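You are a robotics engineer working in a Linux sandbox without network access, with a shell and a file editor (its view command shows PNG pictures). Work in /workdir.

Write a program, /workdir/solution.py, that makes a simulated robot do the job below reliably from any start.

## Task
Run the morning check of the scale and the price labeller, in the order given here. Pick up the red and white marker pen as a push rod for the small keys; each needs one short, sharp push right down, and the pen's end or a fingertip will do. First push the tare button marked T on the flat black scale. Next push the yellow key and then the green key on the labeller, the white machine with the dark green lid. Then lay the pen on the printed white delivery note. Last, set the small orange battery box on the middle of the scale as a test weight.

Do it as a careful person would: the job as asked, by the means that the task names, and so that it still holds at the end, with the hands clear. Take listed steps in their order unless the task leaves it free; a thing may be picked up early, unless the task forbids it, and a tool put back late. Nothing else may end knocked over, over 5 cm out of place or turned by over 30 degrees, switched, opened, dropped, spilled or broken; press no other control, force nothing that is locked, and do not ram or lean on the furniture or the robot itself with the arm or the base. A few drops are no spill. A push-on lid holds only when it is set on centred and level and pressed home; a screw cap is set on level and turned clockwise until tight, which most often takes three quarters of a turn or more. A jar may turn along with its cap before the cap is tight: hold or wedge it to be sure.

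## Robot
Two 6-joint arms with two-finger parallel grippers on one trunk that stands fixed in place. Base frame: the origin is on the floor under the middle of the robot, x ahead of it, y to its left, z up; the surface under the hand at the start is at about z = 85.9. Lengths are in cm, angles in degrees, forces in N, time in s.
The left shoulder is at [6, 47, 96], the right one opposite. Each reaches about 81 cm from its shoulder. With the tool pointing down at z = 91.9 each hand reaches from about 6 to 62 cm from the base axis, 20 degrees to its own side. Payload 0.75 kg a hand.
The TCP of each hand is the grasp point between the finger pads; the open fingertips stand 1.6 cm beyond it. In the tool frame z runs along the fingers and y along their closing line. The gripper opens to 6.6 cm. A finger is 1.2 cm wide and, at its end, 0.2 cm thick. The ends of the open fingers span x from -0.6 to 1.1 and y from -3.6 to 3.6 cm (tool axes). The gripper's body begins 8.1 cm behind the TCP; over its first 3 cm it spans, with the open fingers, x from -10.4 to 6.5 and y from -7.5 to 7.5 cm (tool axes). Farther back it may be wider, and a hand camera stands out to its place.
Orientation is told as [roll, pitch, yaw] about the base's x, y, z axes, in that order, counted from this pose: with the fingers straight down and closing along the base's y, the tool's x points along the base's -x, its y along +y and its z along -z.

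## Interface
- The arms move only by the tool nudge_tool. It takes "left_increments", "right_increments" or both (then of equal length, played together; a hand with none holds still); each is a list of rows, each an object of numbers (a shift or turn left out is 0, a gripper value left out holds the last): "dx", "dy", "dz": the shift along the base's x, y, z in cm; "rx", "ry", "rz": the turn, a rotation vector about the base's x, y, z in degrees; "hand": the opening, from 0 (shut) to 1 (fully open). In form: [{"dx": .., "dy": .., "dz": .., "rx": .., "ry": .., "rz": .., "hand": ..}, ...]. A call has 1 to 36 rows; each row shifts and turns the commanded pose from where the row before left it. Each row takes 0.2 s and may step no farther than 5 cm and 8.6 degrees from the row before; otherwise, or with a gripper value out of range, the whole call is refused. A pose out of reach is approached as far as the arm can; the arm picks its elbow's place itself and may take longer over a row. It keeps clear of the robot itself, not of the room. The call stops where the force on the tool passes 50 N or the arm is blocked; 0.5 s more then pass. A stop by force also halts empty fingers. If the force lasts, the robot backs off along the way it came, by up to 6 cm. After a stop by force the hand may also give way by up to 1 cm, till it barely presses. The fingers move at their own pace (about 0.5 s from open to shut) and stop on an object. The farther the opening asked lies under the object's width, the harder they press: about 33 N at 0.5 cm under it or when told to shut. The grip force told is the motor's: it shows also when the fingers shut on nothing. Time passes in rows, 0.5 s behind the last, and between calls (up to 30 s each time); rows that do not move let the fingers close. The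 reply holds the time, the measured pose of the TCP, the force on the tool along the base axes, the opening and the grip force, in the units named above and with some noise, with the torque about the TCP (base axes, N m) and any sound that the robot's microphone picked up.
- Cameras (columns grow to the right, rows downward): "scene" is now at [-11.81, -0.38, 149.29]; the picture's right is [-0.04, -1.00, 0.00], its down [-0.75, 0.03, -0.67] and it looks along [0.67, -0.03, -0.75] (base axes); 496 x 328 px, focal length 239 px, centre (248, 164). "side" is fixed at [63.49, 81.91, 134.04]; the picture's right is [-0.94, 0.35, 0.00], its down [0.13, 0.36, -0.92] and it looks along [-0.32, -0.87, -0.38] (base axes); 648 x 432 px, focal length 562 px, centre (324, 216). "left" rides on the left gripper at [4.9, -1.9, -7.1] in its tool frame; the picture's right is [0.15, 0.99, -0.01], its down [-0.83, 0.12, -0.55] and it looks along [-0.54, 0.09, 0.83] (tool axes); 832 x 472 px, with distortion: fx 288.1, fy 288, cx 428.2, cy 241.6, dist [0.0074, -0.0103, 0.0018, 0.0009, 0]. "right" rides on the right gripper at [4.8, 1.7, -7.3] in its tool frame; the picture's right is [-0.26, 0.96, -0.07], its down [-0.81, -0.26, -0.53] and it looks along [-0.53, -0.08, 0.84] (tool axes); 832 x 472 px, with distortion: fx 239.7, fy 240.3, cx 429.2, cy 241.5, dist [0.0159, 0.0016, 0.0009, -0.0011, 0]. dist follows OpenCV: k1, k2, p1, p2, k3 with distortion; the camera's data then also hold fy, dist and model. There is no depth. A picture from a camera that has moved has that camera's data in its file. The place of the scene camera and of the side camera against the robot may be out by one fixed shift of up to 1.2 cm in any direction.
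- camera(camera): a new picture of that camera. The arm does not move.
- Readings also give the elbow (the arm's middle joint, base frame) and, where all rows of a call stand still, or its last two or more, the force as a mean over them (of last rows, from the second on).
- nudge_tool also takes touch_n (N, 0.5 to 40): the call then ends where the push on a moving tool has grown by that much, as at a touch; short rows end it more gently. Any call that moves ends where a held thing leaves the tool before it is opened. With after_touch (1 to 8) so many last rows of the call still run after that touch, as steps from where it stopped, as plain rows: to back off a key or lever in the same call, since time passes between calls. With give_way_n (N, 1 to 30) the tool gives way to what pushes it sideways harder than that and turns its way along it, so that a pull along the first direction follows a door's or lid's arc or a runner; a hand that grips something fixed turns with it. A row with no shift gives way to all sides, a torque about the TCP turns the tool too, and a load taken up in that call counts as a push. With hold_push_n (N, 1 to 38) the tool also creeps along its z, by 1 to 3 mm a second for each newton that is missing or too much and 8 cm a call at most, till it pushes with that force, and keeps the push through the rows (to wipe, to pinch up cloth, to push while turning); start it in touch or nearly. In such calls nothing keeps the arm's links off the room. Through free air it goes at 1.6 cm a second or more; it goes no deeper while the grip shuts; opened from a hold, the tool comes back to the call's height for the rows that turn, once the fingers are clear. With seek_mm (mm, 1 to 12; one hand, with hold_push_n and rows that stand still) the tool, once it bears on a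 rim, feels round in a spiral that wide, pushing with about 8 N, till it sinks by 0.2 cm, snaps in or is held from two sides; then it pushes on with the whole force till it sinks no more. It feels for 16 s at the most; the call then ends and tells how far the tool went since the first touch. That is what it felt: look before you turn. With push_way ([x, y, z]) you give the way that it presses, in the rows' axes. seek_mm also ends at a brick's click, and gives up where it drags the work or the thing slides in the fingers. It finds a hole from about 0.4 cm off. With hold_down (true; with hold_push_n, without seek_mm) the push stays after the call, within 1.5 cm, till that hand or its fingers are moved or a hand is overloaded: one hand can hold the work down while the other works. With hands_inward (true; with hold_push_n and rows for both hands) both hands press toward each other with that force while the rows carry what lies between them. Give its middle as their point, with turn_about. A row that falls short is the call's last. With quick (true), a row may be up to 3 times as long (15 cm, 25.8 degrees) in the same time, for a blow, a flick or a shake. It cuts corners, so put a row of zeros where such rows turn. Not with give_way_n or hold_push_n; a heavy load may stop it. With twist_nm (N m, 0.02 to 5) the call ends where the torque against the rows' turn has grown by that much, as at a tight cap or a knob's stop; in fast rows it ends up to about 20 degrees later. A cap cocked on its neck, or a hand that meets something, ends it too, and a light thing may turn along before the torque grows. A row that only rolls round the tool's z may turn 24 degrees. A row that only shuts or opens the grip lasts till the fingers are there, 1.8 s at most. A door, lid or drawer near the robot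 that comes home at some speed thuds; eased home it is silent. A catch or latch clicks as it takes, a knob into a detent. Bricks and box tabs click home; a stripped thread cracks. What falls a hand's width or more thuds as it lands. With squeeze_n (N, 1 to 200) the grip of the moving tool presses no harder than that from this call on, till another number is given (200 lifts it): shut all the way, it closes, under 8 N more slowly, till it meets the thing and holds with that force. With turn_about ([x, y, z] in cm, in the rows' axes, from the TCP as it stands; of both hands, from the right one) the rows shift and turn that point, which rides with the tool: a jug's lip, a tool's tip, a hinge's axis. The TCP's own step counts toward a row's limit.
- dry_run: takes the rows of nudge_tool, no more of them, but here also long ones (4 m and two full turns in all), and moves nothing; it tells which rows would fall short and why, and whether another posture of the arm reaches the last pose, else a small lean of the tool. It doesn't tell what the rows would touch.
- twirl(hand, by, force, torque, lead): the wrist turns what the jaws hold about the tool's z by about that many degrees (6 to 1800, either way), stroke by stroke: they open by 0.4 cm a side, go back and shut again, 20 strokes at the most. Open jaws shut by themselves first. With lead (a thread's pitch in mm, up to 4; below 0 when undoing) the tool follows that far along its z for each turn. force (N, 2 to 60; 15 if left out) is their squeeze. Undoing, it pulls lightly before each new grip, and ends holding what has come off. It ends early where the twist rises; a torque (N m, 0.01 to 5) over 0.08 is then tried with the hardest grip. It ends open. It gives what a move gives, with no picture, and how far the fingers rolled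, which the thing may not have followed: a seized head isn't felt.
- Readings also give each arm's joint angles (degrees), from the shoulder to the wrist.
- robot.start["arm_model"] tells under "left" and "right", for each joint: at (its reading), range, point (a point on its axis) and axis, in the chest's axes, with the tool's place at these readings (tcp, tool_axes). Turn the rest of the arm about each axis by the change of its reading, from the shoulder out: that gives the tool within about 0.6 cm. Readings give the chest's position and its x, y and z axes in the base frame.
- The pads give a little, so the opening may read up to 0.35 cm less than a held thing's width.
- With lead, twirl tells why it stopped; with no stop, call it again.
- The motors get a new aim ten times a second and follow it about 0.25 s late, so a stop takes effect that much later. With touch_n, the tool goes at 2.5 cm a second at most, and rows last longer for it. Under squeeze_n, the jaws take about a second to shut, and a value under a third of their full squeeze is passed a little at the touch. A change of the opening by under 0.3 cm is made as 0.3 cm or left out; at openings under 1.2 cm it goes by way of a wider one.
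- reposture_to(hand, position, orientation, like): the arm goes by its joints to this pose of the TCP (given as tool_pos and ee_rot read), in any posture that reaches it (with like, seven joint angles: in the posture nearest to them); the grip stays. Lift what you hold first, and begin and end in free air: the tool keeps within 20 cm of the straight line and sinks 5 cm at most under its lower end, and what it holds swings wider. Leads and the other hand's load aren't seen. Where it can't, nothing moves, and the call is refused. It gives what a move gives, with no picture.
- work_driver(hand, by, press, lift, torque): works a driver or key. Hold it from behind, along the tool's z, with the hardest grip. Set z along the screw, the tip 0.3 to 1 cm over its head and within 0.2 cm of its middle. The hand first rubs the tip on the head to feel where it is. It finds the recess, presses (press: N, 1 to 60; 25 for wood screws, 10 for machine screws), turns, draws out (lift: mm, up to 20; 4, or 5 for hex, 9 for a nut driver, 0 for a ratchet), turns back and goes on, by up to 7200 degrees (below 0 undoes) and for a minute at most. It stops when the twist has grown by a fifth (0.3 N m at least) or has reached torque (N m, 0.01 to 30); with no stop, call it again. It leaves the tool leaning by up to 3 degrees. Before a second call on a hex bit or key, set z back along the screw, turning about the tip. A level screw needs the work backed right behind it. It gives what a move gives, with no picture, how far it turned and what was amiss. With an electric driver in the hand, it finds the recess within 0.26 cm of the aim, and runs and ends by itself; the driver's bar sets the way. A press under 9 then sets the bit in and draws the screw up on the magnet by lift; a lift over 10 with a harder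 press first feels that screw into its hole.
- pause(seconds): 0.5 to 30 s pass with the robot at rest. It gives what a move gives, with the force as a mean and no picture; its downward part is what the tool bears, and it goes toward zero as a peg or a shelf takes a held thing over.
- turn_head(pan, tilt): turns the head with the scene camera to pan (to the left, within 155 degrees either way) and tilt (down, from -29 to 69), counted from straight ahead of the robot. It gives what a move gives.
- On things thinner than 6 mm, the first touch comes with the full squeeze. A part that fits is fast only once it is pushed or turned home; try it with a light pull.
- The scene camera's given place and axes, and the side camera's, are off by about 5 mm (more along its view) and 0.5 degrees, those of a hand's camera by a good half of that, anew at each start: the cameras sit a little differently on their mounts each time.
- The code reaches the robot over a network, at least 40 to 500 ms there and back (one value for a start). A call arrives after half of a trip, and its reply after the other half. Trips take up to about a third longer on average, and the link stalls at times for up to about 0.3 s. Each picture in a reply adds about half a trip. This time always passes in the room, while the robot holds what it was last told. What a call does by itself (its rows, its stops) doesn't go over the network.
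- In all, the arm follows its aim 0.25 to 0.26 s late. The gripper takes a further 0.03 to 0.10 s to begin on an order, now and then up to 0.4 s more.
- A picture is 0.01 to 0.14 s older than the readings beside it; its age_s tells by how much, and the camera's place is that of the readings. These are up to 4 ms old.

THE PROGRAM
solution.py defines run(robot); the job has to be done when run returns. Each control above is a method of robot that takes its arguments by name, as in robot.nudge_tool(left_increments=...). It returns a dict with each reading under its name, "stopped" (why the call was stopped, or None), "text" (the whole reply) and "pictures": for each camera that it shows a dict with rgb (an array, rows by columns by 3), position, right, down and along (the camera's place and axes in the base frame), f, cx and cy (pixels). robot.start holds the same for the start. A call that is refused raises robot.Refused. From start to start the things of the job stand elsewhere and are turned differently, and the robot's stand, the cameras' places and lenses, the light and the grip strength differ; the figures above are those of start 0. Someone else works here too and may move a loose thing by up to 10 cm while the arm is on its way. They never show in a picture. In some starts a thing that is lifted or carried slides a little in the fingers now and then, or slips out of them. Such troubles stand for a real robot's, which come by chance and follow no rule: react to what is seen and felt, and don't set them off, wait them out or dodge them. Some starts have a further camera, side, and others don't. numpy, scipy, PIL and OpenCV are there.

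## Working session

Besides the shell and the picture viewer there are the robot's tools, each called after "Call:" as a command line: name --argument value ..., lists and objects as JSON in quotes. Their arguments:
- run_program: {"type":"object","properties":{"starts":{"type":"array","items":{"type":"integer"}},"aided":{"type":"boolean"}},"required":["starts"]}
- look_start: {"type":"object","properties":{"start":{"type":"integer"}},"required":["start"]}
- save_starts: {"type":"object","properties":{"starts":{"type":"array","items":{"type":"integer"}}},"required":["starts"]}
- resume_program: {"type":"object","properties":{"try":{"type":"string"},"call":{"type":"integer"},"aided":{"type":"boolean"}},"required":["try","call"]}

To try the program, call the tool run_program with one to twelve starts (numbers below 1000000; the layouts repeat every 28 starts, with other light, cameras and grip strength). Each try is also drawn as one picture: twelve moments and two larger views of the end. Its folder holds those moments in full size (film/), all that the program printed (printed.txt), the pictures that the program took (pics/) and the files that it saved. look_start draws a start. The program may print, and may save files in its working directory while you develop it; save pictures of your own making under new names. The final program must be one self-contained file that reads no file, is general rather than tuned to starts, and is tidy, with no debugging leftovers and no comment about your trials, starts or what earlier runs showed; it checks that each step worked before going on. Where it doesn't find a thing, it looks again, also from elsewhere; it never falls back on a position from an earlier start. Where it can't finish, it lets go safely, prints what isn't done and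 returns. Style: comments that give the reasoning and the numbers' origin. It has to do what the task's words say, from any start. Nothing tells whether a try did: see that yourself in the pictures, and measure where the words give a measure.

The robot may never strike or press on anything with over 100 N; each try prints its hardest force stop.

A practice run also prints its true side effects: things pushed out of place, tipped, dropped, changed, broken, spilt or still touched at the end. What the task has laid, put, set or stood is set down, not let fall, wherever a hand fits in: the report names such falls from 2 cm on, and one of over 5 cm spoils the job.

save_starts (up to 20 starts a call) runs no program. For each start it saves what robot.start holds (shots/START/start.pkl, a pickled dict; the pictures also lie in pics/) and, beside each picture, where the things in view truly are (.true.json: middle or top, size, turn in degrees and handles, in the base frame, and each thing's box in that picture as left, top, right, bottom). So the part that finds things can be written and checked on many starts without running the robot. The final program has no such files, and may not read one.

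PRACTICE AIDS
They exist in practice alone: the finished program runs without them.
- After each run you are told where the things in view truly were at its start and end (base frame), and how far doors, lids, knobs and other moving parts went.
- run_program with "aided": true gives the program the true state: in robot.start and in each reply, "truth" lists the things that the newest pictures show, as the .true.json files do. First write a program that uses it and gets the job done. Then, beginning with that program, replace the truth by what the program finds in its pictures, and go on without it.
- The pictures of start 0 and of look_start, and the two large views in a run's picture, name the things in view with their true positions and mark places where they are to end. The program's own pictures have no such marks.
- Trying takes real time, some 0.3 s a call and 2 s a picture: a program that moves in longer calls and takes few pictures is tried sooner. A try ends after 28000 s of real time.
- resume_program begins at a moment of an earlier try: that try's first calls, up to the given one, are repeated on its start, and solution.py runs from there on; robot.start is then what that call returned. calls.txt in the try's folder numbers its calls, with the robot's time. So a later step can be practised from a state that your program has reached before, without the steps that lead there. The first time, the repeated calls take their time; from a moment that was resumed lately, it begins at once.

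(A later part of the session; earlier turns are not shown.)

```bash
cd /workdir && ls -la . src dev && cat src/10_core.py src/20_view.py
```

```text
.:
total 52
drwxr-xr-x  8 agent agent  4096 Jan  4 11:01 .
drwxr-xr-x 22 root  root   4096 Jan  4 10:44 ..
drwxr-xr-x  2 agent agent  4096 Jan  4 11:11 dev
drwxr-xr-x  2 agent agent  4096 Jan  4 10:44 pics
drwxr-xr-x 18 agent agent  4096 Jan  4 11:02 runs
drwxr-xr-x 38 agent agent  4096 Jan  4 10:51 shots
-rw-r--r--  1 agent agent 12408 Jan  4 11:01 solution.py
drwxr-xr-x  2 agent agent  4096 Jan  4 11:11 src
drwxr-xr-x  3 agent agent  4096 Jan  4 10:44 start0

dev:
total 4656
drwxr-xr-x 2 agent agent    4096 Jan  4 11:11 .
drwxr-xr-x 8 agent agent    4096 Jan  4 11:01 ..
-rw-r--r-- 1 agent agent     616 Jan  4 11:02 common.py
-rw-r--r-- 1 agent agent    1942 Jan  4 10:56 debug.py
-rw-r--r-- 1 agent agent    2347 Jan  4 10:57 exp1.py
-rw-r--r-- 1 agent agent    1136 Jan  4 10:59 exp2.py
-rw-r--r-- 1 agent agent     186 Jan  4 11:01 exp3.py
-rw-r--r-- 1 agent agent    1412 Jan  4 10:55 lab.py
-rw-r--r-- 1 agent agent 1854824 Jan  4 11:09 m1.png
-rw-r--r-- 1 agent agent 2842911 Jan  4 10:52 m2.png
-rw-r--r-- 1 agent agent     809 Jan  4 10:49 mont.py
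-rw-r--r-- 1 agent agent    1891 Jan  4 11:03 t1.py
-rw-r--r-- 1 agent agent     856 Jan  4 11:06 t2.py
-rw-r--r-- 1 agent agent     506 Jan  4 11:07 t3.py
-rw-r--r-- 1 agent agent    1809 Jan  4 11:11 t4.py
-rw-r--r-- 1 agent agent     903 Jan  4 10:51 tab.py
-rw-r--r-- 1 agent agent    2153 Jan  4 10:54 truepose.py
-rw-r--r-- 1 agent agent     547 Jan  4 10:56 vv.py

src:
total 60
drwxr-xr-x 2 agent agent  4096 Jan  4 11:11 .
drwxr-xr-x 8 agent agent  4096 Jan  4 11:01 ..
-rw-r--r-- 1 agent agent  3109 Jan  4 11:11 10_core.py
-rw-r--r-- 1 agent agent 10047 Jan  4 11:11 20_view.py
-rw-r--r-- 1 agent agent 11617 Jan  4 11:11 30_things.py
-rw-r--r-- 1 agent agent 10899 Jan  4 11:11 40_arm.py
-rw-r--r-- 1 agent agent  9738 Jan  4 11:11 50_plan.py
import copy

import cv2
import numpy as np
from scipy import ndimage
from scipy.optimize import least_squares
from scipy.spatial.transform import Rotation
from scipy.stats import siegelslopes

# Lengths are in cm and angles in degrees throughout.

# Nominal sizes of the things, measured on the things themselves. They may differ by
# some percent, so they serve as priors only.
PEN_LENGTH, PEN_RADIUS = 13.5, 0.9
BOX_SIZE = (9.5, 5.2, 4.0)
NOTE_SIZE = (21.0, 14.8)                # an A5 sheet
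SCALE_SIZE = (17.0, 22.0, 1.8)          # the display lies at its -y end
TARE_AT = (5.5, -8.6, 2.1)              # top of the T button, from the scale's foot centre
PAN_AT = (0.0, 1.8, 1.8)                # middle of the weighing surface, beside the display
KEY_SPACING, KEY_HEIGHT = 5.5, 10.35    # the labeller's keys; height over the bench
BENCH_GUESS = 86.0                      # the task's figure, good to 1 cm; refined by touch

UP = np.array([0.0, 0.0, 1.0])
FINGERS_DOWN = np.diag([-1.0, 1.0, -1.0])


class Trouble(Exception):
    """A step cannot be finished."""


# ---------------------------------------------------------------- geometry

def turn(vector):
    """Rotation matrix (or a stack of them) of a rotation vector in degrees."""
    return Rotation.from_rotvec(vector, degrees=True).as_matrix()


def turn_vector(matrix):
    return Rotation.from_matrix(matrix).as_rotvec(degrees=True)


def about_z(angle):
    return turn(np.multiply.outer(angle, UP))


def about_y(angle):
    return turn(np.multiply.outer(angle, [0.0, 1.0, 0.0]))


def heading(vector):
    return np.degrees(np.arctan2(vector[..., 1], vector[..., 0]))


def wrap(angle, period=360.0):
    return (angle + period / 2) % period - period / 2


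def length(vector):
    return np.linalg.norm(vector, axis=-1)


def unit(vector):
    return vector / length(vector)[..., None]


def at_height(point, z):
    return np.array([point[0], point[1], z])


def attitude(yaw, lean=0.0, roll=0.0):
    """Tool axes: fingers down, rolled about themselves, leant towards +x, then yawed."""
    return about_z(yaw) @ about_y(-lean) @ about_z(roll) @ FINGERS_DOWN


class Block:
    """An upright cuboid: the centre of its foot, its yaw, its nominal size and the
    factor by which it looks larger than that."""

    def __init__(self, foot, yaw, size, zoom=1.0):
        self.foot, self.size = np.array(foot, float), np.array(size, float)
        self.yaw, self.zoom = float(yaw), zoom

    def point(self, local):
        return self.foot + self.zoom * np.asarray(local, float) @ about_z(self.yaw).T

    def local(self, points):
        return (points - self.foot) @ about_z(self.yaw) / self.zoom

    def corners(self):
        signs = [(x, y, z) for z in (0, 1) for x, y in ((.5, .5), (-.5, .5), (-.5, -.5), (.5, -.5))]
        return self.point(np.array(signs) * self.size)

    def distance(self, points):
        """Signed distance from the surface, negative inside."""
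        over = np.abs(self.local(points) - UP * self.size[2] / 2) - self.size / 2
        return length(np.maximum(over, 0)) + np.minimum(over.max(axis=-1), 0)


# ---------------------------------------------------------------- pictures

def ramp(value, low, high):
    """A soft threshold: 0 at low, 1 at high."""
    return np.clip((value - low) / (high - low), 0, 1)


def disc(radius):
    return cv2.getStructuringElement(cv2.MORPH_ELLIPSE, (2 * int(radius) + 1,) * 2)


def morph(mask, operation, radius):
    return cv2.morphologyEx(mask.astype(np.uint8), operation, disc(radius)) > 0


class View:
    """A picture, its camera and its colours."""

    def __init__(self, picture):
        self.position = np.array(picture["position"], float)
        self.axes = np.array([picture[k] for k in ("right", "down", "along")], float).T
        self.focal = np.array([picture["f"], picture.get("fy", picture["f"])], float)
        self.centre = np.array([picture["cx"], picture["cy"]], float)
        self.dist = np.array(picture.get("dist", np.zeros(5)), float)
        self.pivot = self.position

        # The pale grey bench is the commonest light surface in every view. Dividing by its
        # colour removes the camera's cast and exposure: the bench then reads 1, 1, 1.
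        rgb = cv2.GaussianBlur(np.asarray(picture["rgb"], np.float32), (0, 0), 0.6) + 1
        sample = rgb[::4, ::4].reshape(-1, 3)
        tint = np.ptp(sample, axis=1) / sample.max(axis=1)
        sample = sample[tint <= max(0.35, np.median(tint))]
        level = sample.mean(axis=1)
        self.rgb = rgb / np.median(sample[level >= 0.7 * np.percentile(level, 90)], axis=0)
        hue, self.saturation, self.value = cv2.split(cv2.cvtColor(self.rgb, cv2.COLOR_RGB2HSV))
        self.hue = wrap(hue - 90) + 90      # no seam at red
        self.grey = self.rgb.min(axis=2)
        self.hidden = np.zeros(hue.shape, bool)

    def skewed(self, skew):
        """The same view with the hand turned by a small rotation about its TCP."""
        other, matrix = copy.copy(self), turn(skew)
        other.axes = matrix @ self.axes
        other.position = self.pivot + matrix @ (self.position - self.pivot)
        return other

    def pixels(self, points):
        local = (np.asarray(points, float) - self.position) @ self.axes
        x, y = np.moveaxis(local[..., :2] / np.maximum(local[..., 2:], 1e-3), -1, 0)
        k1, k2, p1, p2, k3 = self.dist
        # The lens polynomial folds back outside the picture; capping it keeps such points out.
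        r2 = np.minimum(x * x + y * y, 1.1 * np.sum((self.centre / self.focal) ** 2))
        gain = np.maximum(1 + r2 * (k1 + r2 * (k2 + r2 * k3)), 0.6)
        x, y = np.clip(x, -20, 20), np.clip(y, -20, 20)
        bent = np.stack([x * gain + 2 * p1 * x * y + p2 * (r2 + 2 * x * x),
                         y * gain + p1 * (r2 + 2 * y * y) + 2 * p2 * x * y], axis=-1)
        return bent * self.focal + self.centre

    def rays(self, pixels):
        pixels = np.asarray(pixels, float)
        bent = ((pixels - self.centre) / self.focal).reshape(-1, 1, 2)
        flat = cv2.undistortPoints(bent, np.eye(3), self.dist).reshape(pixels.shape)
        return unit(np.concatenate([flat, np.ones_like(flat[..., :1])], axis=-1) @ self.axes.T)

    def on_level(self, pixels, z):
        """Where the rays through these pixels meet the level plane at height z."""
        rays = self.rays(pixels)
        return self.position + rays * (z - self.position[2]) / np.minimum(rays[..., 2:], -1e-3)

    def shows(self, pixels, margin=0):
        size = np.array(self.rgb.shape[1::-1])
        return np.all((pixels >= margin) & (pixels <= size - 1 - margin), axis=-1)

    def pixels_per_cm(self, point):
        return self.focal[0] / max((point - self.position) @ self.axes[:, 2], 5.0)

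    def silhouette(self, points):
        """The pixels covered by the convex body with these corners."""
        mask = np.zeros(self.hidden.shape, np.uint8)
        hull = cv2.convexHull(np.clip(self.pixels(points), -4000, 4000).round().astype(np.int32))
        return cv2.fillConvexPoly(mask, hull, 1) > 0

    def coloured(self, low, high, saturation=0.35):
        """How clearly each pixel has a hue in this range, from 0 to 1."""
        return (((self.hue > low) & (self.hue < high)) * ramp(self.value, 0.15, 0.25)
                * ramp(self.saturation, 0.7 * saturation, 1.3 * saturation))


class Plan:
    """A picture redrawn as seen from straight above, true to scale at the height z."""

    def __init__(self, view, z, area, step=0.4):
        self.step = step
        x, y = np.meshgrid(np.arange(area[0], area[1], step), np.arange(area[2], area[3], step),
                           indexing="ij")
        self.points = np.stack([x, y, np.full_like(x, z)], axis=-1)
        self.pixels = view.pixels(self.points).astype(np.float32)
        self.seen = view.shows(self.pixels)
        self.seen &= self.layer(view.hidden) < 0.5

    def layer(self, image, unseen=0.4):
        redrawn = cv2.remap(image.astype(np.float32), self.pixels, None, cv2.INTER_LINEAR)
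        return np.where(self.seen, redrawn, np.float32(unseen))

    def match(self, parts, yaws):
        """Finds the place and yaw at which a pattern fits best; returns (score, point, yaw).

        Each part is a layer and the rectangles (x, y, half length, half width, in the
        pattern's frame) in which it should be 1. The score is the product of the parts'
        means, so every part has to be there."""
        reach = max(np.hypot(abs(x) + a, abs(y) + b) for _, boxes in parts for x, y, a, b in boxes)
        ticks = np.arange(-np.ceil(reach / self.step), np.ceil(reach / self.step) + 1) * self.step
        grid = np.stack(np.meshgrid(ticks, ticks, indexing="ij"), axis=-1)
        best = (-1.0, None, None)
        for yaw in yaws:
            local = grid @ about_z(yaw)[:2, :2]
            score = 1.0
            for layer, boxes in parts:
                kernel = sum(ramp((a, b) - np.abs(local - (x, y)), -self.step / 2, self.step / 2)
                             .prod(axis=-1) for x, y, a, b in boxes)
                score = score * cv2.filter2D(layer, -1, (kernel / kernel.sum()).astype(np.float32),
                                             borderType=cv2.BORDER_CONSTANT)
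            cell = np.unravel_index(np.argmax(score), score.shape)
            if score[cell] > best[0]:
                best = (float(score[cell]), self.points[cell], yaw)
        return best


def frame_around(size, offset, width):
    """Four rectangles that run round a size[0] x size[1] outline, offset outwards."""
    a, b = size[0] / 2 + offset, size[1] / 2 + offset
    return [(a, 0, width / 2, b - 1.5), (-a, 0, width / 2, b - 1.5),
            (0, b, a - 1.5, width / 2), (0, -b, a - 1.5, width / 2)]


def area_around(point, radius):
    return (point[0] - radius, point[0] + radius, point[1] - radius, point[1] + radius)


def blob_at(view, mask, points, margin):
    """The patch of the mask that best covers the body with these corners, or None."""
    scale = view.pixels_per_cm(points.mean(axis=0))
    near = cv2.distanceTransform(np.uint8(~view.silhouette(points)), cv2.DIST_L2, 3) / scale
    labels, count = ndimage.label(mask & ~view.hidden & (near < 2 * margin))
    overlap = np.bincount(labels[near < margin], minlength=count + 1)[1:]
    return labels == np.argmax(overlap) + 1 if count and overlap.max() >= 4 else None


def outline_of(view, blob):
    """Up to 48 pixels on a convex thing's own edge. Dents from print or glare, and the
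    stretches where a finger or the picture's border cuts it off, are left out."""
    if blob is None:
        return np.zeros((0, 2))
    edge = np.vstack(cv2.findContours(np.uint8(blob), cv2.RETR_EXTERNAL, cv2.CHAIN_APPROX_NONE)[0])
    edge = edge[:, 0]
    keep = ((outside_hull(edge, edge) > -2.0) & view.shows(edge, 3)
            & ~morph(view.hidden, cv2.MORPH_DILATE, 3)[edge[:, 1], edge[:, 0]])
    edge = edge[keep].astype(float)
    return edge[::len(edge) // 48 + 1]


def outside_hull(corners, pixels):
    """Signed distance of pixels from the convex hull of the corners."""
    hull = corners[cv2.convexHull(corners.astype(np.float32), returnPoints=False)[:, 0]]
    side = np.roll(hull, -1, axis=0) - hull
    normal = unit(np.stack([side[:, 1], -side[:, 0]], axis=-1) + 1e-9)
    return (pixels @ normal.T - np.sum(hull * normal, axis=1)).max(axis=1)


def fit_outlines(guess, sightings, skew=None, height_doubt=1.0):
    """Fits a thing's place to its outlines; returns (block, skew, share of outline that fits).

    A sighting is (view, corners of a convex part in the thing's frame, outline pixels).
    For hand cameras the skew, the 2 to 6 degrees by which the hand is truly turned against
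    its readings, is fitted too, starting from the one given. The place found is then the
    one to which the *readings* have to be steered, whatever their own offset."""
    doubt = np.array([30, 30, height_doubt, 90, 0.02] + ([] if skew is None else [3.0] * 3))

    def placed(x):
        return Block(guess.foot + x[:3], guess.yaw + x[3], guess.size, 1 + x[4])

    def misses(x):
        block = placed(x)
        # Edge pixels lie half a pixel inside the true edge.
        return [outside_hull((view if skew is None else view.skewed(x[5:]))
                             .pixels(block.point(part)), outline) + 0.5
                for view, part, outline in sightings if len(outline)]

    def residuals(x, tolerance):
        # Pixels along one edge err together, so an outline counts as ten measurements at
        # most. The logarithm keeps stray pixels from pulling.
        return np.concatenate([np.sign(m) * tolerance * np.sqrt(
            np.log1p((m / tolerance) ** 2) * min(1, 10 / len(m))) for m in misses(x)] + [x / doubt])

    x = np.zeros(len(doubt))
    x[5:] = 0 if skew is None else skew
    if not misses(x):
        return guess, skew, 0.0
    for tolerance in (8.0, 1.5):
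        x = least_squares(residuals, x, args=(tolerance,), x_scale=np.minimum(doubt, 3),
                          ftol=1e-4, max_nfev=30).x
    return placed(x), x[5:], float(np.mean(np.abs(np.concatenate(misses(x))) < 2.5))
```

```bash
cd /workdir && cat src/30_things.py
```

```text
# ---------------------------------------------------------------- finding the things
# Each spot_ function searches an area of one picture and returns a Block or None. Each
# _outlines function gives the sightings with which fit_outlines refines that Block.

RED_TO_ORANGE = (-25, 32)   # hues: the pen's red lies near 0 and the box near 18, each +-8
YELLOW, GREEN = (32, 65), (95, 165)


def ring(radius, count=16):
    angles = np.linspace(0, 2 * np.pi, count, endpoint=False)
    return radius * np.stack([np.cos(angles), np.sin(angles)], axis=-1)


def spot_pen(view, bench, area):
    """A long red cap, a white barrel and a short red plug, with no red beside or beyond."""
    plan = Plan(view, bench + PEN_RADIUS, area)
    # The plug is a few pixels across from afar, so a faint tint has to do for it.
    red, tinted = (plan.layer(view.coloured(*RED_TO_ORANGE, least) * ramp(view.hue, 24, 12))
                   for least in (0.3, 0.13))
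    # Whatever is warm and wider than the pen is the box or a bottle.
    wide = morph(plan.layer(orange_blobs(view, plan.points.mean(axis=(0, 1))), 0) > 0.5,
                 cv2.MORPH_CLOSE, 1)
    narrow = ~morph(morph(ndimage.binary_fill_holes(wide), cv2.MORPH_OPEN, 4), cv2.MORPH_DILATE, 3)
    white = plan.layer(ramp(view.grey, 0.3, 1.25), 0.55)
    score, point, yaw = plan.match(
        [(red * narrow, [(4.4, 0, 2.3, 0.7)]), (0.12 + 0.88 * tinted * narrow, [(-6.35, 0, 0.4, 0.6)]),
         (white, [(-2.0, 0, 3.6, 0.6)]), (1 - red * narrow, [(7.8, 0, 0.5, 0.8), (-7.8, 0, 0.5, 0.8)]),
         (1 - red * narrow, [(4.4, 1.6, 2.3, 0.5), (4.4, -1.6, 2.3, 0.5)])], range(0, 360, 5))
    debug("pen", score)
    if score > 0.09:
        return Block(at_height(point, bench), yaw, (PEN_LENGTH, 2 * PEN_RADIUS, 2 * PEN_RADIUS))
    return None


def pen_outlines(view, pen):
    red = view.coloured(*RED_TO_ORANGE) > 0.5
    sightings = []
    for sections in (((2.05, 0.92), (6.3, 0.88), (6.75, 0.55)), ((-6.75, 0.8), (-5.95, 0.85))):
        part = np.array([(x, y, z + PEN_RADIUS) for x, radius in sections for y, z in ring(radius)])
        sightings.append((view, part, outline_of(view, blob_at(view, red, pen.point(part), 0.6))))
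    return sightings


def spot_note(view, bench, area):
    """The paper is only a fifth lighter than the bench and shadows are stronger than that,
    so it is found by the step in brightness along its edges."""
    plan = Plan(view, bench, area)
    grey = cv2.morphologyEx(plan.layer(view.grey, 0), cv2.MORPH_CLOSE, disc(1))
    plain = np.float32(morph(grey > 0.6, cv2.MORPH_ERODE, 1))
    surround = (cv2.GaussianBlur(grey * plain, (0, 0), 4) + 1e-4) / (
        cv2.GaussianBlur(plain, (0, 0), 4) + 1e-4)
    contrast = cv2.GaussianBlur(plain * (grey / surround - 1), (0, 0), 0.7)
    lighter, darker = (np.where(plain > 0, ramp(sign * contrast, 0.005, 0.025), np.float32(0.35))
                       for sign in (1, -1))
    score, point, yaw = plan.match([(lighter, frame_around(NOTE_SIZE, -0.7, 0.8)),
                                    (darker, frame_around(NOTE_SIZE, 0.7, 0.8))], range(0, 180, 3))
    debug("note", score)
    return Block(point, yaw, (*NOTE_SIZE, 0)) if score > 0.36 else None


def spot_scale(view, bench, area):
    """A black slab on the light bench, with a light display at one end."""
    plan = Plan(view, bench + SCALE_SIZE[2], area)
    light = plan.layer(ramp(view.value, 0.4, 0.6), 0.5)
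    score, point, yaw = plan.match(
        [(1 - light, frame_around(SCALE_SIZE, -0.6, 0.8)), (1 - light, [(0, 0.5, 7, 7)]),
         (light, frame_around(SCALE_SIZE, 1.8, 3.0)), (light, [(0, TARE_AT[1], 3.0, 1.3)])],
        range(0, 360, 4))
    debug("scale", score)
    return Block(at_height(point, bench), yaw, SCALE_SIZE) if score > 0.12 else None


def scale_outlines(view, scale):
    """The slab with its 2 cm corners, the 6.1 x 2.6 cm display and the letter T."""
    half = np.array(SCALE_SIZE[:2]) / 2 - 2.0
    slab = np.array([(*(np.sign(p) * half + p), z) for p in ring(2.0, 24) + 1e-6 for z in (0.6, 1.7)])
    display = Block((0, TARE_AT[1], SCALE_SIZE[2]), 0, (6.1, 2.6, 0)).corners()[:4]
    letter = np.array([(-0.4, 0.45, 0), (0.4, 0.45, 0), (0.4, 0.28, 0), (0.1, -0.45, 0),
                       (-0.1, -0.45, 0), (-0.4, 0.28, 0)]) + TARE_AT
    sightings = [(view, slab, outline_of(view, blob_at(view, view.value < 0.45, scale.point(slab), 0.8)))]
    for part, margin in ((display, 0.4), (letter, 0.5)):
        # Light print on black: the threshold lies midway between the two, as found on the spot.
        near = morph(view.silhouette(scale.point(part)), cv2.MORPH_DILATE,
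                     0.8 * view.pixels_per_cm(scale.point(part[0])))
        if near.any():
            dark, light = np.percentile(view.value[near], (20, 99))
            if light - dark > 0.25:
                blob = blob_at(view, view.value > (dark + light) / 2, scale.point(part), margin)
                sightings.append((view, part, outline_of(view, blob)))
    return sightings


def spot_keys(view, bench, area):
    """The labeller's white ledge with its two keys, in front of the dark lid. The Block's
    foot lies midway under the keys, the yellow one at -y, and its x runs into the machine."""
    plan = Plan(view, bench + KEY_HEIGHT, area, 0.3)
    # From afar the green key's white lettering washes it out to a faint tint.
    yellow, green = (plan.layer(view.coloured(*hues, saturation=least), 0.2)
                     for hues, least in ((YELLOW, 0.3), (GREEN, 0.1)))
    light = plan.layer(ramp(view.grey, 0.4, 0.65), 0.5)
    score, point, yaw = plan.match(
        [(yellow, [(0, -KEY_SPACING / 2, 1, 1)]), (0.2 + 0.8 * green, [(0, KEY_SPACING / 2, 1, 1)]),
         (light, [(-0.5, 0, 1.2, 0.8)]), (1 - light, [(7.5, 0, 4.5, 5)])], range(-60, 61, 3))
    debug("keys", score)
    return Block(at_height(point, bench), yaw, (4.4, 10.6, KEY_HEIGHT)) if score > 0.15 else None


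def key_outlines(view, keys):
    sightings = []
    for hues, side in ((YELLOW, -1), (GREEN, 1)):
        part = np.array([(x, y + side * KEY_SPACING / 2, KEY_HEIGHT - drop)
                         for x, y in ring(1.2, 24) for drop in (0, 0.3)])
        colour = morph(view.coloured(*hues) > 0.5, cv2.MORPH_CLOSE, 3)
        sightings.append((view, part, outline_of(view, blob_at(view, colour, keys.point(part), 1.0))))
    return sightings


def orange_blobs(view, near):
    """Warm patches, closed over the box's white edges and lettering."""
    warm = view.coloured(*RED_TO_ORANGE) > 0.5
    return morph(warm, cv2.MORPH_CLOSE, max(1, 0.2 * view.pixels_per_cm(near)))


def without_pen(view, blob):
    """Takes out a pen cap that touches the box in the picture: it is the redder by far."""
    warm = blob & (view.saturation > 0.35)
    redder = warm & (view.hue < np.median(view.hue[warm if warm.any() else blob]) - 9)
    labels, count = ndimage.label(morph(blob & ~morph(redder, cv2.MORPH_OPEN, 1), cv2.MORPH_OPEN, 1))
    return labels == np.argmax(np.bincount(labels.ravel())[1:]) + 1 if count else blob


def spot_box(view, bench, area):
    """The orange patch whose outline is that of the box, lying on any of its faces."""
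    middle = np.array([(area[0] + area[1]) / 2, (area[2] + area[3]) / 2, bench])
    labels, _ = ndimage.label(orange_blobs(view, middle))
    a, b, c = BOX_SIZE
    best, best_score = None, 0.55
    for label in np.flatnonzero(np.bincount(labels.ravel()) > 60)[1:]:
        blob = without_pen(view, labels == label)
        hull = cv2.convexHull(cv2.findNonZero(np.uint8(blob)))
        footprint = view.on_level(hull[:, 0], bench + c / 2)
        x, y = footprint.mean(axis=0)[:2]
        # The largest face has 49 cm2; a slanting view adds the sides and a finger hides some.
        if not (area[0] < x < area[1] and area[2] < y < area[3]
                and 25 < cv2.contourArea(np.float32(footprint[:, :2])) < 190):
            continue
        outline = outline_of(view, blob)
        filled = cv2.fillConvexPoly(np.zeros(blob.shape, np.uint8), hull, 1) > 0
        # The orange bottles lie in a grey tote and the box in the open.
        around = morph(filled, cv2.MORPH_DILATE, 2 * view.pixels_per_cm(footprint[0])) & ~filled
        in_open = 0.75 + 0.25 * np.mean((view.grey[around] > 0.7) | view.hidden[around])
        for size, handicap in (((a, b, c), 0), ((a, c, b), 0.04), ((b, c, a), 0.06)):
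            for yaw in (0, 60, 120):
                guess = Block((x, y, bench), yaw, size)
                box = fit_outlines(guess, [(view, guess.local(guess.corners()), outline)])[0]
                drawn = view.silhouette(box.corners())
                overlap = (drawn & filled & ~view.hidden).sum() / (
                    ((drawn | filled) & ~view.hidden).sum() + 1)
                score = overlap * in_open - handicap - 0.02 * abs(box.foot[2] - bench)
                if score > best_score:
                    best, best_score = box, score
    debug("box", best_score)
    return best


def box_outlines(view, box):
    blob = blob_at(view, orange_blobs(view, box.foot), box.corners(), 1.0)
    outline = outline_of(view, None if blob is None else without_pen(view, blob))
    return [(view, box.local(box.corners()), outline)]


class BenchMap:
    """Where the bench is bare, and where something tall (the tote, a carton) may stand."""

    TALL = 12.5     # the tote and the bulb carton are 11 and 11.5 cm high

    def __init__(self, view, bench, known_things):
        self.bench = bench
        self.plan = Plan(view, bench, (10, 95, -55, 85), 0.5)
        # Bare bench is light, colourless and smooth; the arms' shadows on it are smooth too.
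        shade = cv2.GaussianBlur(np.log(view.grey), (0, 0), 0.8)
        steps = cv2.morphologyEx(shade, cv2.MORPH_GRADIENT, disc(1))
        light = (view.grey > 0.45) & (view.saturation < 0.2)
        marked = ~light | (steps > max(0.05, 3.5 * np.median(steps[light])))
        self.bare = self.plan.layer(~morph(marked, cv2.MORPH_CLOSE, 3), 0) > 0.5
        for thing in known_things:
            marked &= ~morph(view.silhouette(thing.corners()), cv2.MORPH_DILATE, 3)
        # Closing fills a carton's plain faces; eroding takes off the width of the edges' blur.
        marked = morph(morph(marked, cv2.MORPH_CLOSE, 4), cv2.MORPH_ERODE, 1)
        # Something tall can stand only where the whole column above the spot is marked.
        column = np.mean([Plan(view, bench + z, (10, 95, -55, 85), 0.5).layer(marked, 0)
                          for z in np.linspace(0, 11, 12)], axis=0)
        # The dark floor in front of the bench is marked as well, but is no obstacle.
        x, y = self.plan.points[..., 0], self.plan.points[..., 1]
        first = np.argmax(morph(self.bare, cv2.MORPH_OPEN, 2), axis=0)
        middle = np.abs(y[0] - 10) < 40
        slope, offset = siegelslopes(x[first, 0][middle], y[0][middle])
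        self.inland = x - offset - slope * y        # distance behind the bench's front edge
        self.tall = morph(column > 0.88, cv2.MORPH_OPEN, 1) & (self.inland > 3)
        self.room = ndimage.distance_transform_edt(~self.tall) * self.plan.step

    def at(self, layer, points):
        cells = np.rint((points - self.plan.points[0, 0])[..., :2] / self.plan.step).astype(int)
        cells = np.clip(cells, 0, np.array(layer.shape) - 1)
        return layer[cells[..., 0], cells[..., 1]]

    def distance(self, points):
        above = np.maximum(points[..., 2] - self.bench - self.TALL, 0)
        return np.hypot(self.at(self.room, points), above)


SCORES = {}


def debug(name, value):
    SCORES[name] = value


def trace(*a):
    print(*a)
```

```bash
cd /workdir && cat src/40_arm.py
```

```text
# ---------------------------------------------------------------- the arms

FULL_OPENING = 6.6
# A finger's cross sections in the tool frame, read off pictures of the hand:
# z, least x, greatest x, thickness. The first is the fingertip.
FINGER = ((1.6, -0.1, 0.83, 0.15), (0.0, -0.75, 1.4, 0.95), (-1.6, -1.4, 2.0, 1.8),
          (-3.5, -2.2, 3.0, 2.9), (-5.5, -2.4, 2.2, 3.0))
TIP_Z, TIP_NEAR_X, TIP_FAR_X = FINGER[0][:3]
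# Points on the rest of the hand: rail, bracket, camera and wrist.
HAND_BODY = np.array(
    [(x, y, z) for x in (-3, 2.5) for y in np.linspace(-7.5, 7.5, 7) for z in (-8.1, -11)]
    + [(x, y, z) for x, z in ((-6, -10), (-9.5, -8.1), (-10.4, -11)) for y in (-2.2, 2.2)]
    + [(x, y, z) for x, z in ((5, -6.3), (6.7, -7.8)) for y in (-2.5, 0, 2.5)]
    + [(x, y, z) for x, y in ring(4.0, 6) for z in (-15, -21)])


def finger_points(width, side):
    return np.array([(x, side * (width / 2 + y), z) for z, low, high, thickness in FINGER
                     for x in (low, high) for y in (0, thickness)])


def fingertip(axes):
    """From the TCP to the point of the fingers' ends that meets a level surface first."""
    tipped = np.clip(axes[..., 2, 0] / 0.3, -1, 1)
    x = (TIP_NEAR_X + TIP_FAR_X) / 2 - tipped * (TIP_FAR_X - TIP_NEAR_X) / 2
    return x[..., None] * axes[..., 0] + TIP_Z * axes[..., 2]


class Arm:
    """One arm: its readings, its reach, its moves and its camera."""

    def __init__(self, robot, side):
        self.robot, self.side = robot, side
        model = robot.start["arm_model"][side]
        shoulder, elbow, wrist = np.array(model["point"], float)[[1, 3, 5]]
        self.shoulder = shoulder + robot.start["chest position"]
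        self.upper, self.fore = length(elbow - shoulder), length(wrist - elbow)
        self.hand_length = length(np.array(model["tcp"]) - wrist)
        self.lag = np.zeros(6)      # by how much each joint trails its command
        self.load = None
        self.read(robot.start)

        view = View(robot.start["pictures"][side])
        self.mount = (view.position - self.position) @ self.axes
        self.mount_axes = self.axes.T @ view.axes
        self.mount_error, self.tip_sightings = np.zeros(3), []
        self.skew = np.zeros(3)
        self.calibrate(view, self.position, self.axes)

    def read(self, reply):
        self.reply = reply
        self.position = np.array(reply[self.side + "_tool_pos"], float)
        euler = Rotation.from_euler("xyz", reply[self.side + "_ee_rot"], degrees=True)
        self.axes = euler.as_matrix() @ FINGERS_DOWN
        self.width = reply[self.side + "_grip_width"]

    # ---- reach

    def joints_for(self, position, axes):
        """Inverse kinematics: waist, shoulder, elbow, forearm roll, wrist bend, hand roll.
        Shoulder and elbow count from the upright and from the stretched arm."""
        wrist = position - self.hand_length * axes[..., 2] - self.shoulder
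        span = length(wrist)
        slope = np.degrees(np.arccos(wrist[..., 2] / span))
        rise, fall = (np.degrees(np.arccos(np.clip((a * a + span ** 2 - b * b) / (2 * a * span), -1, 1)))
                      for a, b in ((self.upper, self.fore), (self.fore, self.upper)))
        forearm = about_z(heading(wrist)) @ about_y(slope + fall)
        hand = np.swapaxes(forearm, -1, -2) @ axes
        return np.stack([heading(wrist), slope - rise, rise + fall, heading(hand[..., 2]),
                         np.degrees(np.arccos(np.clip(hand[..., 2, 2], -1, 1))),
                         np.degrees(np.arctan2(hand[..., 2, 1], -hand[..., 2, 0]))], axis=-1)

    def pose_for(self, joints):
        waist, shoulder, elbow, fore_roll, bend, hand_roll = joints
        upper = about_z(waist) @ about_y(shoulder)
        forearm = upper @ about_y(elbow)
        axes = forearm @ about_z(fore_roll) @ about_y(bend) @ about_z(hand_roll)
        return (self.shoulder + self.upper * upper[:, 2] + self.fore * forearm[:, 2]
                + self.hand_length * axes[:, 2]), axes

    def reaches(self, position, axes, elbow=22.0):
        """Whether poses lie some degrees inside all joints' ranges, with neither the elbow
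        nor the wrist straight."""
        joints = self.joints_for(position, axes)
        return np.all((joints > (-150, -45, elbow, -100, 12, -168))
                      & (joints < (150, 79, 150, 100, 121, 168)), axis=-1)

    def within_reach(self, position, axes):
        """The position, drawn level towards the shoulder if the arm would be stretched."""
        wrist = position - self.hand_length * axes[:, 2] - self.shoulder
        radius = np.sqrt(max((self.upper + self.fore - 1.0) ** 2 - wrist[2] ** 2, 100))
        return position - max(length(wrist[:2]) - radius, 0) * unit(at_height(wrist, 0))

    # ---- moves

    def spin_and_swing(self, position, axes):
        """Splits an attitude into a yaw and a lean. The yaw is counted from the arm's own
        direction, so that a path between two yaws never crosses the wrist's end stop."""
        axis = np.cross(-UP, axes[:, 2])
        swing = axis / max(length(axis), 1e-9) * np.degrees(np.arctan2(length(axis), -axes[2, 2]))
        yaw = heading((turn(-swing) @ axes @ FINGERS_DOWN)[:, 0])
        near = heading(position - self.shoulder) - self.joints_for(position, axes)[5]
        return near + wrap(yaw - near), swing

    def path(self, stops, step=3.5):
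        """Poses along straight lines through the stops, a row apart."""
        poses = [(self.position, self.axes)]
        for position, axes in stops:
            start = poses[-1]
            (yaw0, swing0), (yaw1, swing1) = (self.spin_and_swing(*start),
                                              self.spin_and_swing(position, axes))
            angle = np.hypot(yaw1 - yaw0, length(swing1 - swing0))
            count = int(np.ceil(max(length(position - start[0]) / step, angle / 6.5, 1)))
            for share in np.arange(1, count + 1) / count:
                poses.append((start[0] + share * (position - start[0]),
                              turn(swing0 + share * (swing1 - swing0))
                              @ attitude(yaw0 + share * (yaw1 - yaw0))))
        return poses

    def play(self, rows, **options):
        """Runs the rows; tells whether they ran to their end."""
        for first in range(0, len(rows), 36):
            self.read(self.robot.nudge_tool(**{self.side + "_increments": rows[first:first + 36]},
                                            **options))
            if self.reply["stopped"]:
                self.lag = np.zeros(6)
                return False
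        return True

    def follow(self, stops, step=3.5):
        """Moves through the stops, given as (position, axes).

        Friction makes each joint trail its command by a set angle, which adds up to nearly
        2 cm either way at full reach. So the command leads each joint in the direction it
        is to go. The leads were measured by stepping the joints to and fro, and are taken
        a little small so that a correction never overshoots."""
        poses = self.path(stops, step)
        joints = [self.joints_for(*pose) for pose in poses]
        aim, rows = self.pose_for(joints[0] + self.lag), []
        for (position, _), before, after in zip(poses[1:], joints, joints[1:]):
            # The shoulder's friction grows with the load, and so with the reach.
            lead = np.array([0.1, 0.35 + 0.009 * length(position - self.shoulder), 0.35, 0.1, 0.2, 0.1])
            self.lag = np.clip(self.lag + 8 * (after - before), -lead, lead)
            last, aim = aim, self.pose_for(after + self.lag)
            change = np.r_[aim[0] - last[0], turn_vector(aim[1] @ last[1].T)]
            count = int(max(length(change[:3]) / 4.9, length(change[3:]) / 8.4)) + 1
            rows += [dict(zip(("dx", "dy", "dz", "rx", "ry", "rz"), (change / count).tolist()))] * count
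        ok = self.play(rows + [{}])
        trace("    miss", self.position - poses[-1][0], "joints", (joints[-1] - self.joints_for(self.position, self.axes)) * np.sign(self.lag))
        return ok

    def go(self, position, axes=None, step=3.5):
        return self.follow([(position, self.axes if axes is None else axes)], step)

    def settle_at(self, position, axes, tolerance):
        """Goes there and corrects until it is that near, seen from above."""
        for _ in range(4):
            if not self.go(position, axes, step=1.5):
                return False
            if length((self.position - position)[:2]) < tolerance:
                break
        return True

    def grip(self, width):
        self.play([{"hand": float(np.clip(width / FULL_OPENING, 0, 1))}, {}])

    # ---- the hand's camera

    def look(self):
        view = View(self.robot.camera(camera=self.side)["pictures"][self.side])
        axes = view.axes @ self.mount_axes.T
        view.pivot = view.position - axes @ self.mount
        if self.load is None:
            self.calibrate(view, view.pivot, axes)
        view.position = view.position + axes @ self.mount_error
        for side in (-1, 1):
            finger = view.pivot + finger_points(self.width, side) @ axes.T
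            view.hidden |= morph(view.silhouette(finger), cv2.MORPH_DILATE, 10) & (view.value < 0.6)
        return view

    def calibrate(self, view, position, axes):
        """The camera sits some 0.2 cm off its given place. The fingertips' corners, whose
        place is known, show by how much whenever they stand against something light."""
        def pixel(x, y, z):
            return view.pixels(position + axes @ (x, y, z))

        grid = np.moveaxis(np.indices(view.value.shape)[::-1], 0, -1)
        for side in (-1, 1) if self.width > 2 else (0,):
            y = side * self.width / 2
            expected = pixel(TIP_FAR_X, y, TIP_Z)
            outward = unit(unit(expected - pixel(TIP_FAR_X + 0.2, y + 0.5 * side, TIP_Z - 1))
                           + unit(expected - pixel(TIP_NEAR_X, y, TIP_Z)))
            radius = 0.9 * view.pixels_per_cm(position + TIP_Z * axes[:, 2])
            window = length(grid - expected) < radius
            black, light = np.percentile(view.value[window], (3, 65))
            dark = window & (view.value < (black + light) / 2)
            if light - black < 0.35:
                continue
            corner = grid[dark][np.argmax(grid[dark] @ outward)]
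            wedge = dark[length(grid - corner) < 0.3 * radius].mean()
            if length(corner - expected) < 0.7 * radius and 0.1 < wedge < 0.45:
                self.tip_sightings.append(((TIP_FAR_X, y, TIP_Z) - self.mount, view.rays(corner) @ axes))
        if self.tip_sightings:
            tips, rays = np.swapaxes(self.tip_sightings, 0, 1)
            self.mount_error = least_squares(
                lambda error: np.r_[np.cross(tips - error, rays).ravel() / 0.05, error / 0.25],
                np.zeros(3), loss="soft_l1").x
```

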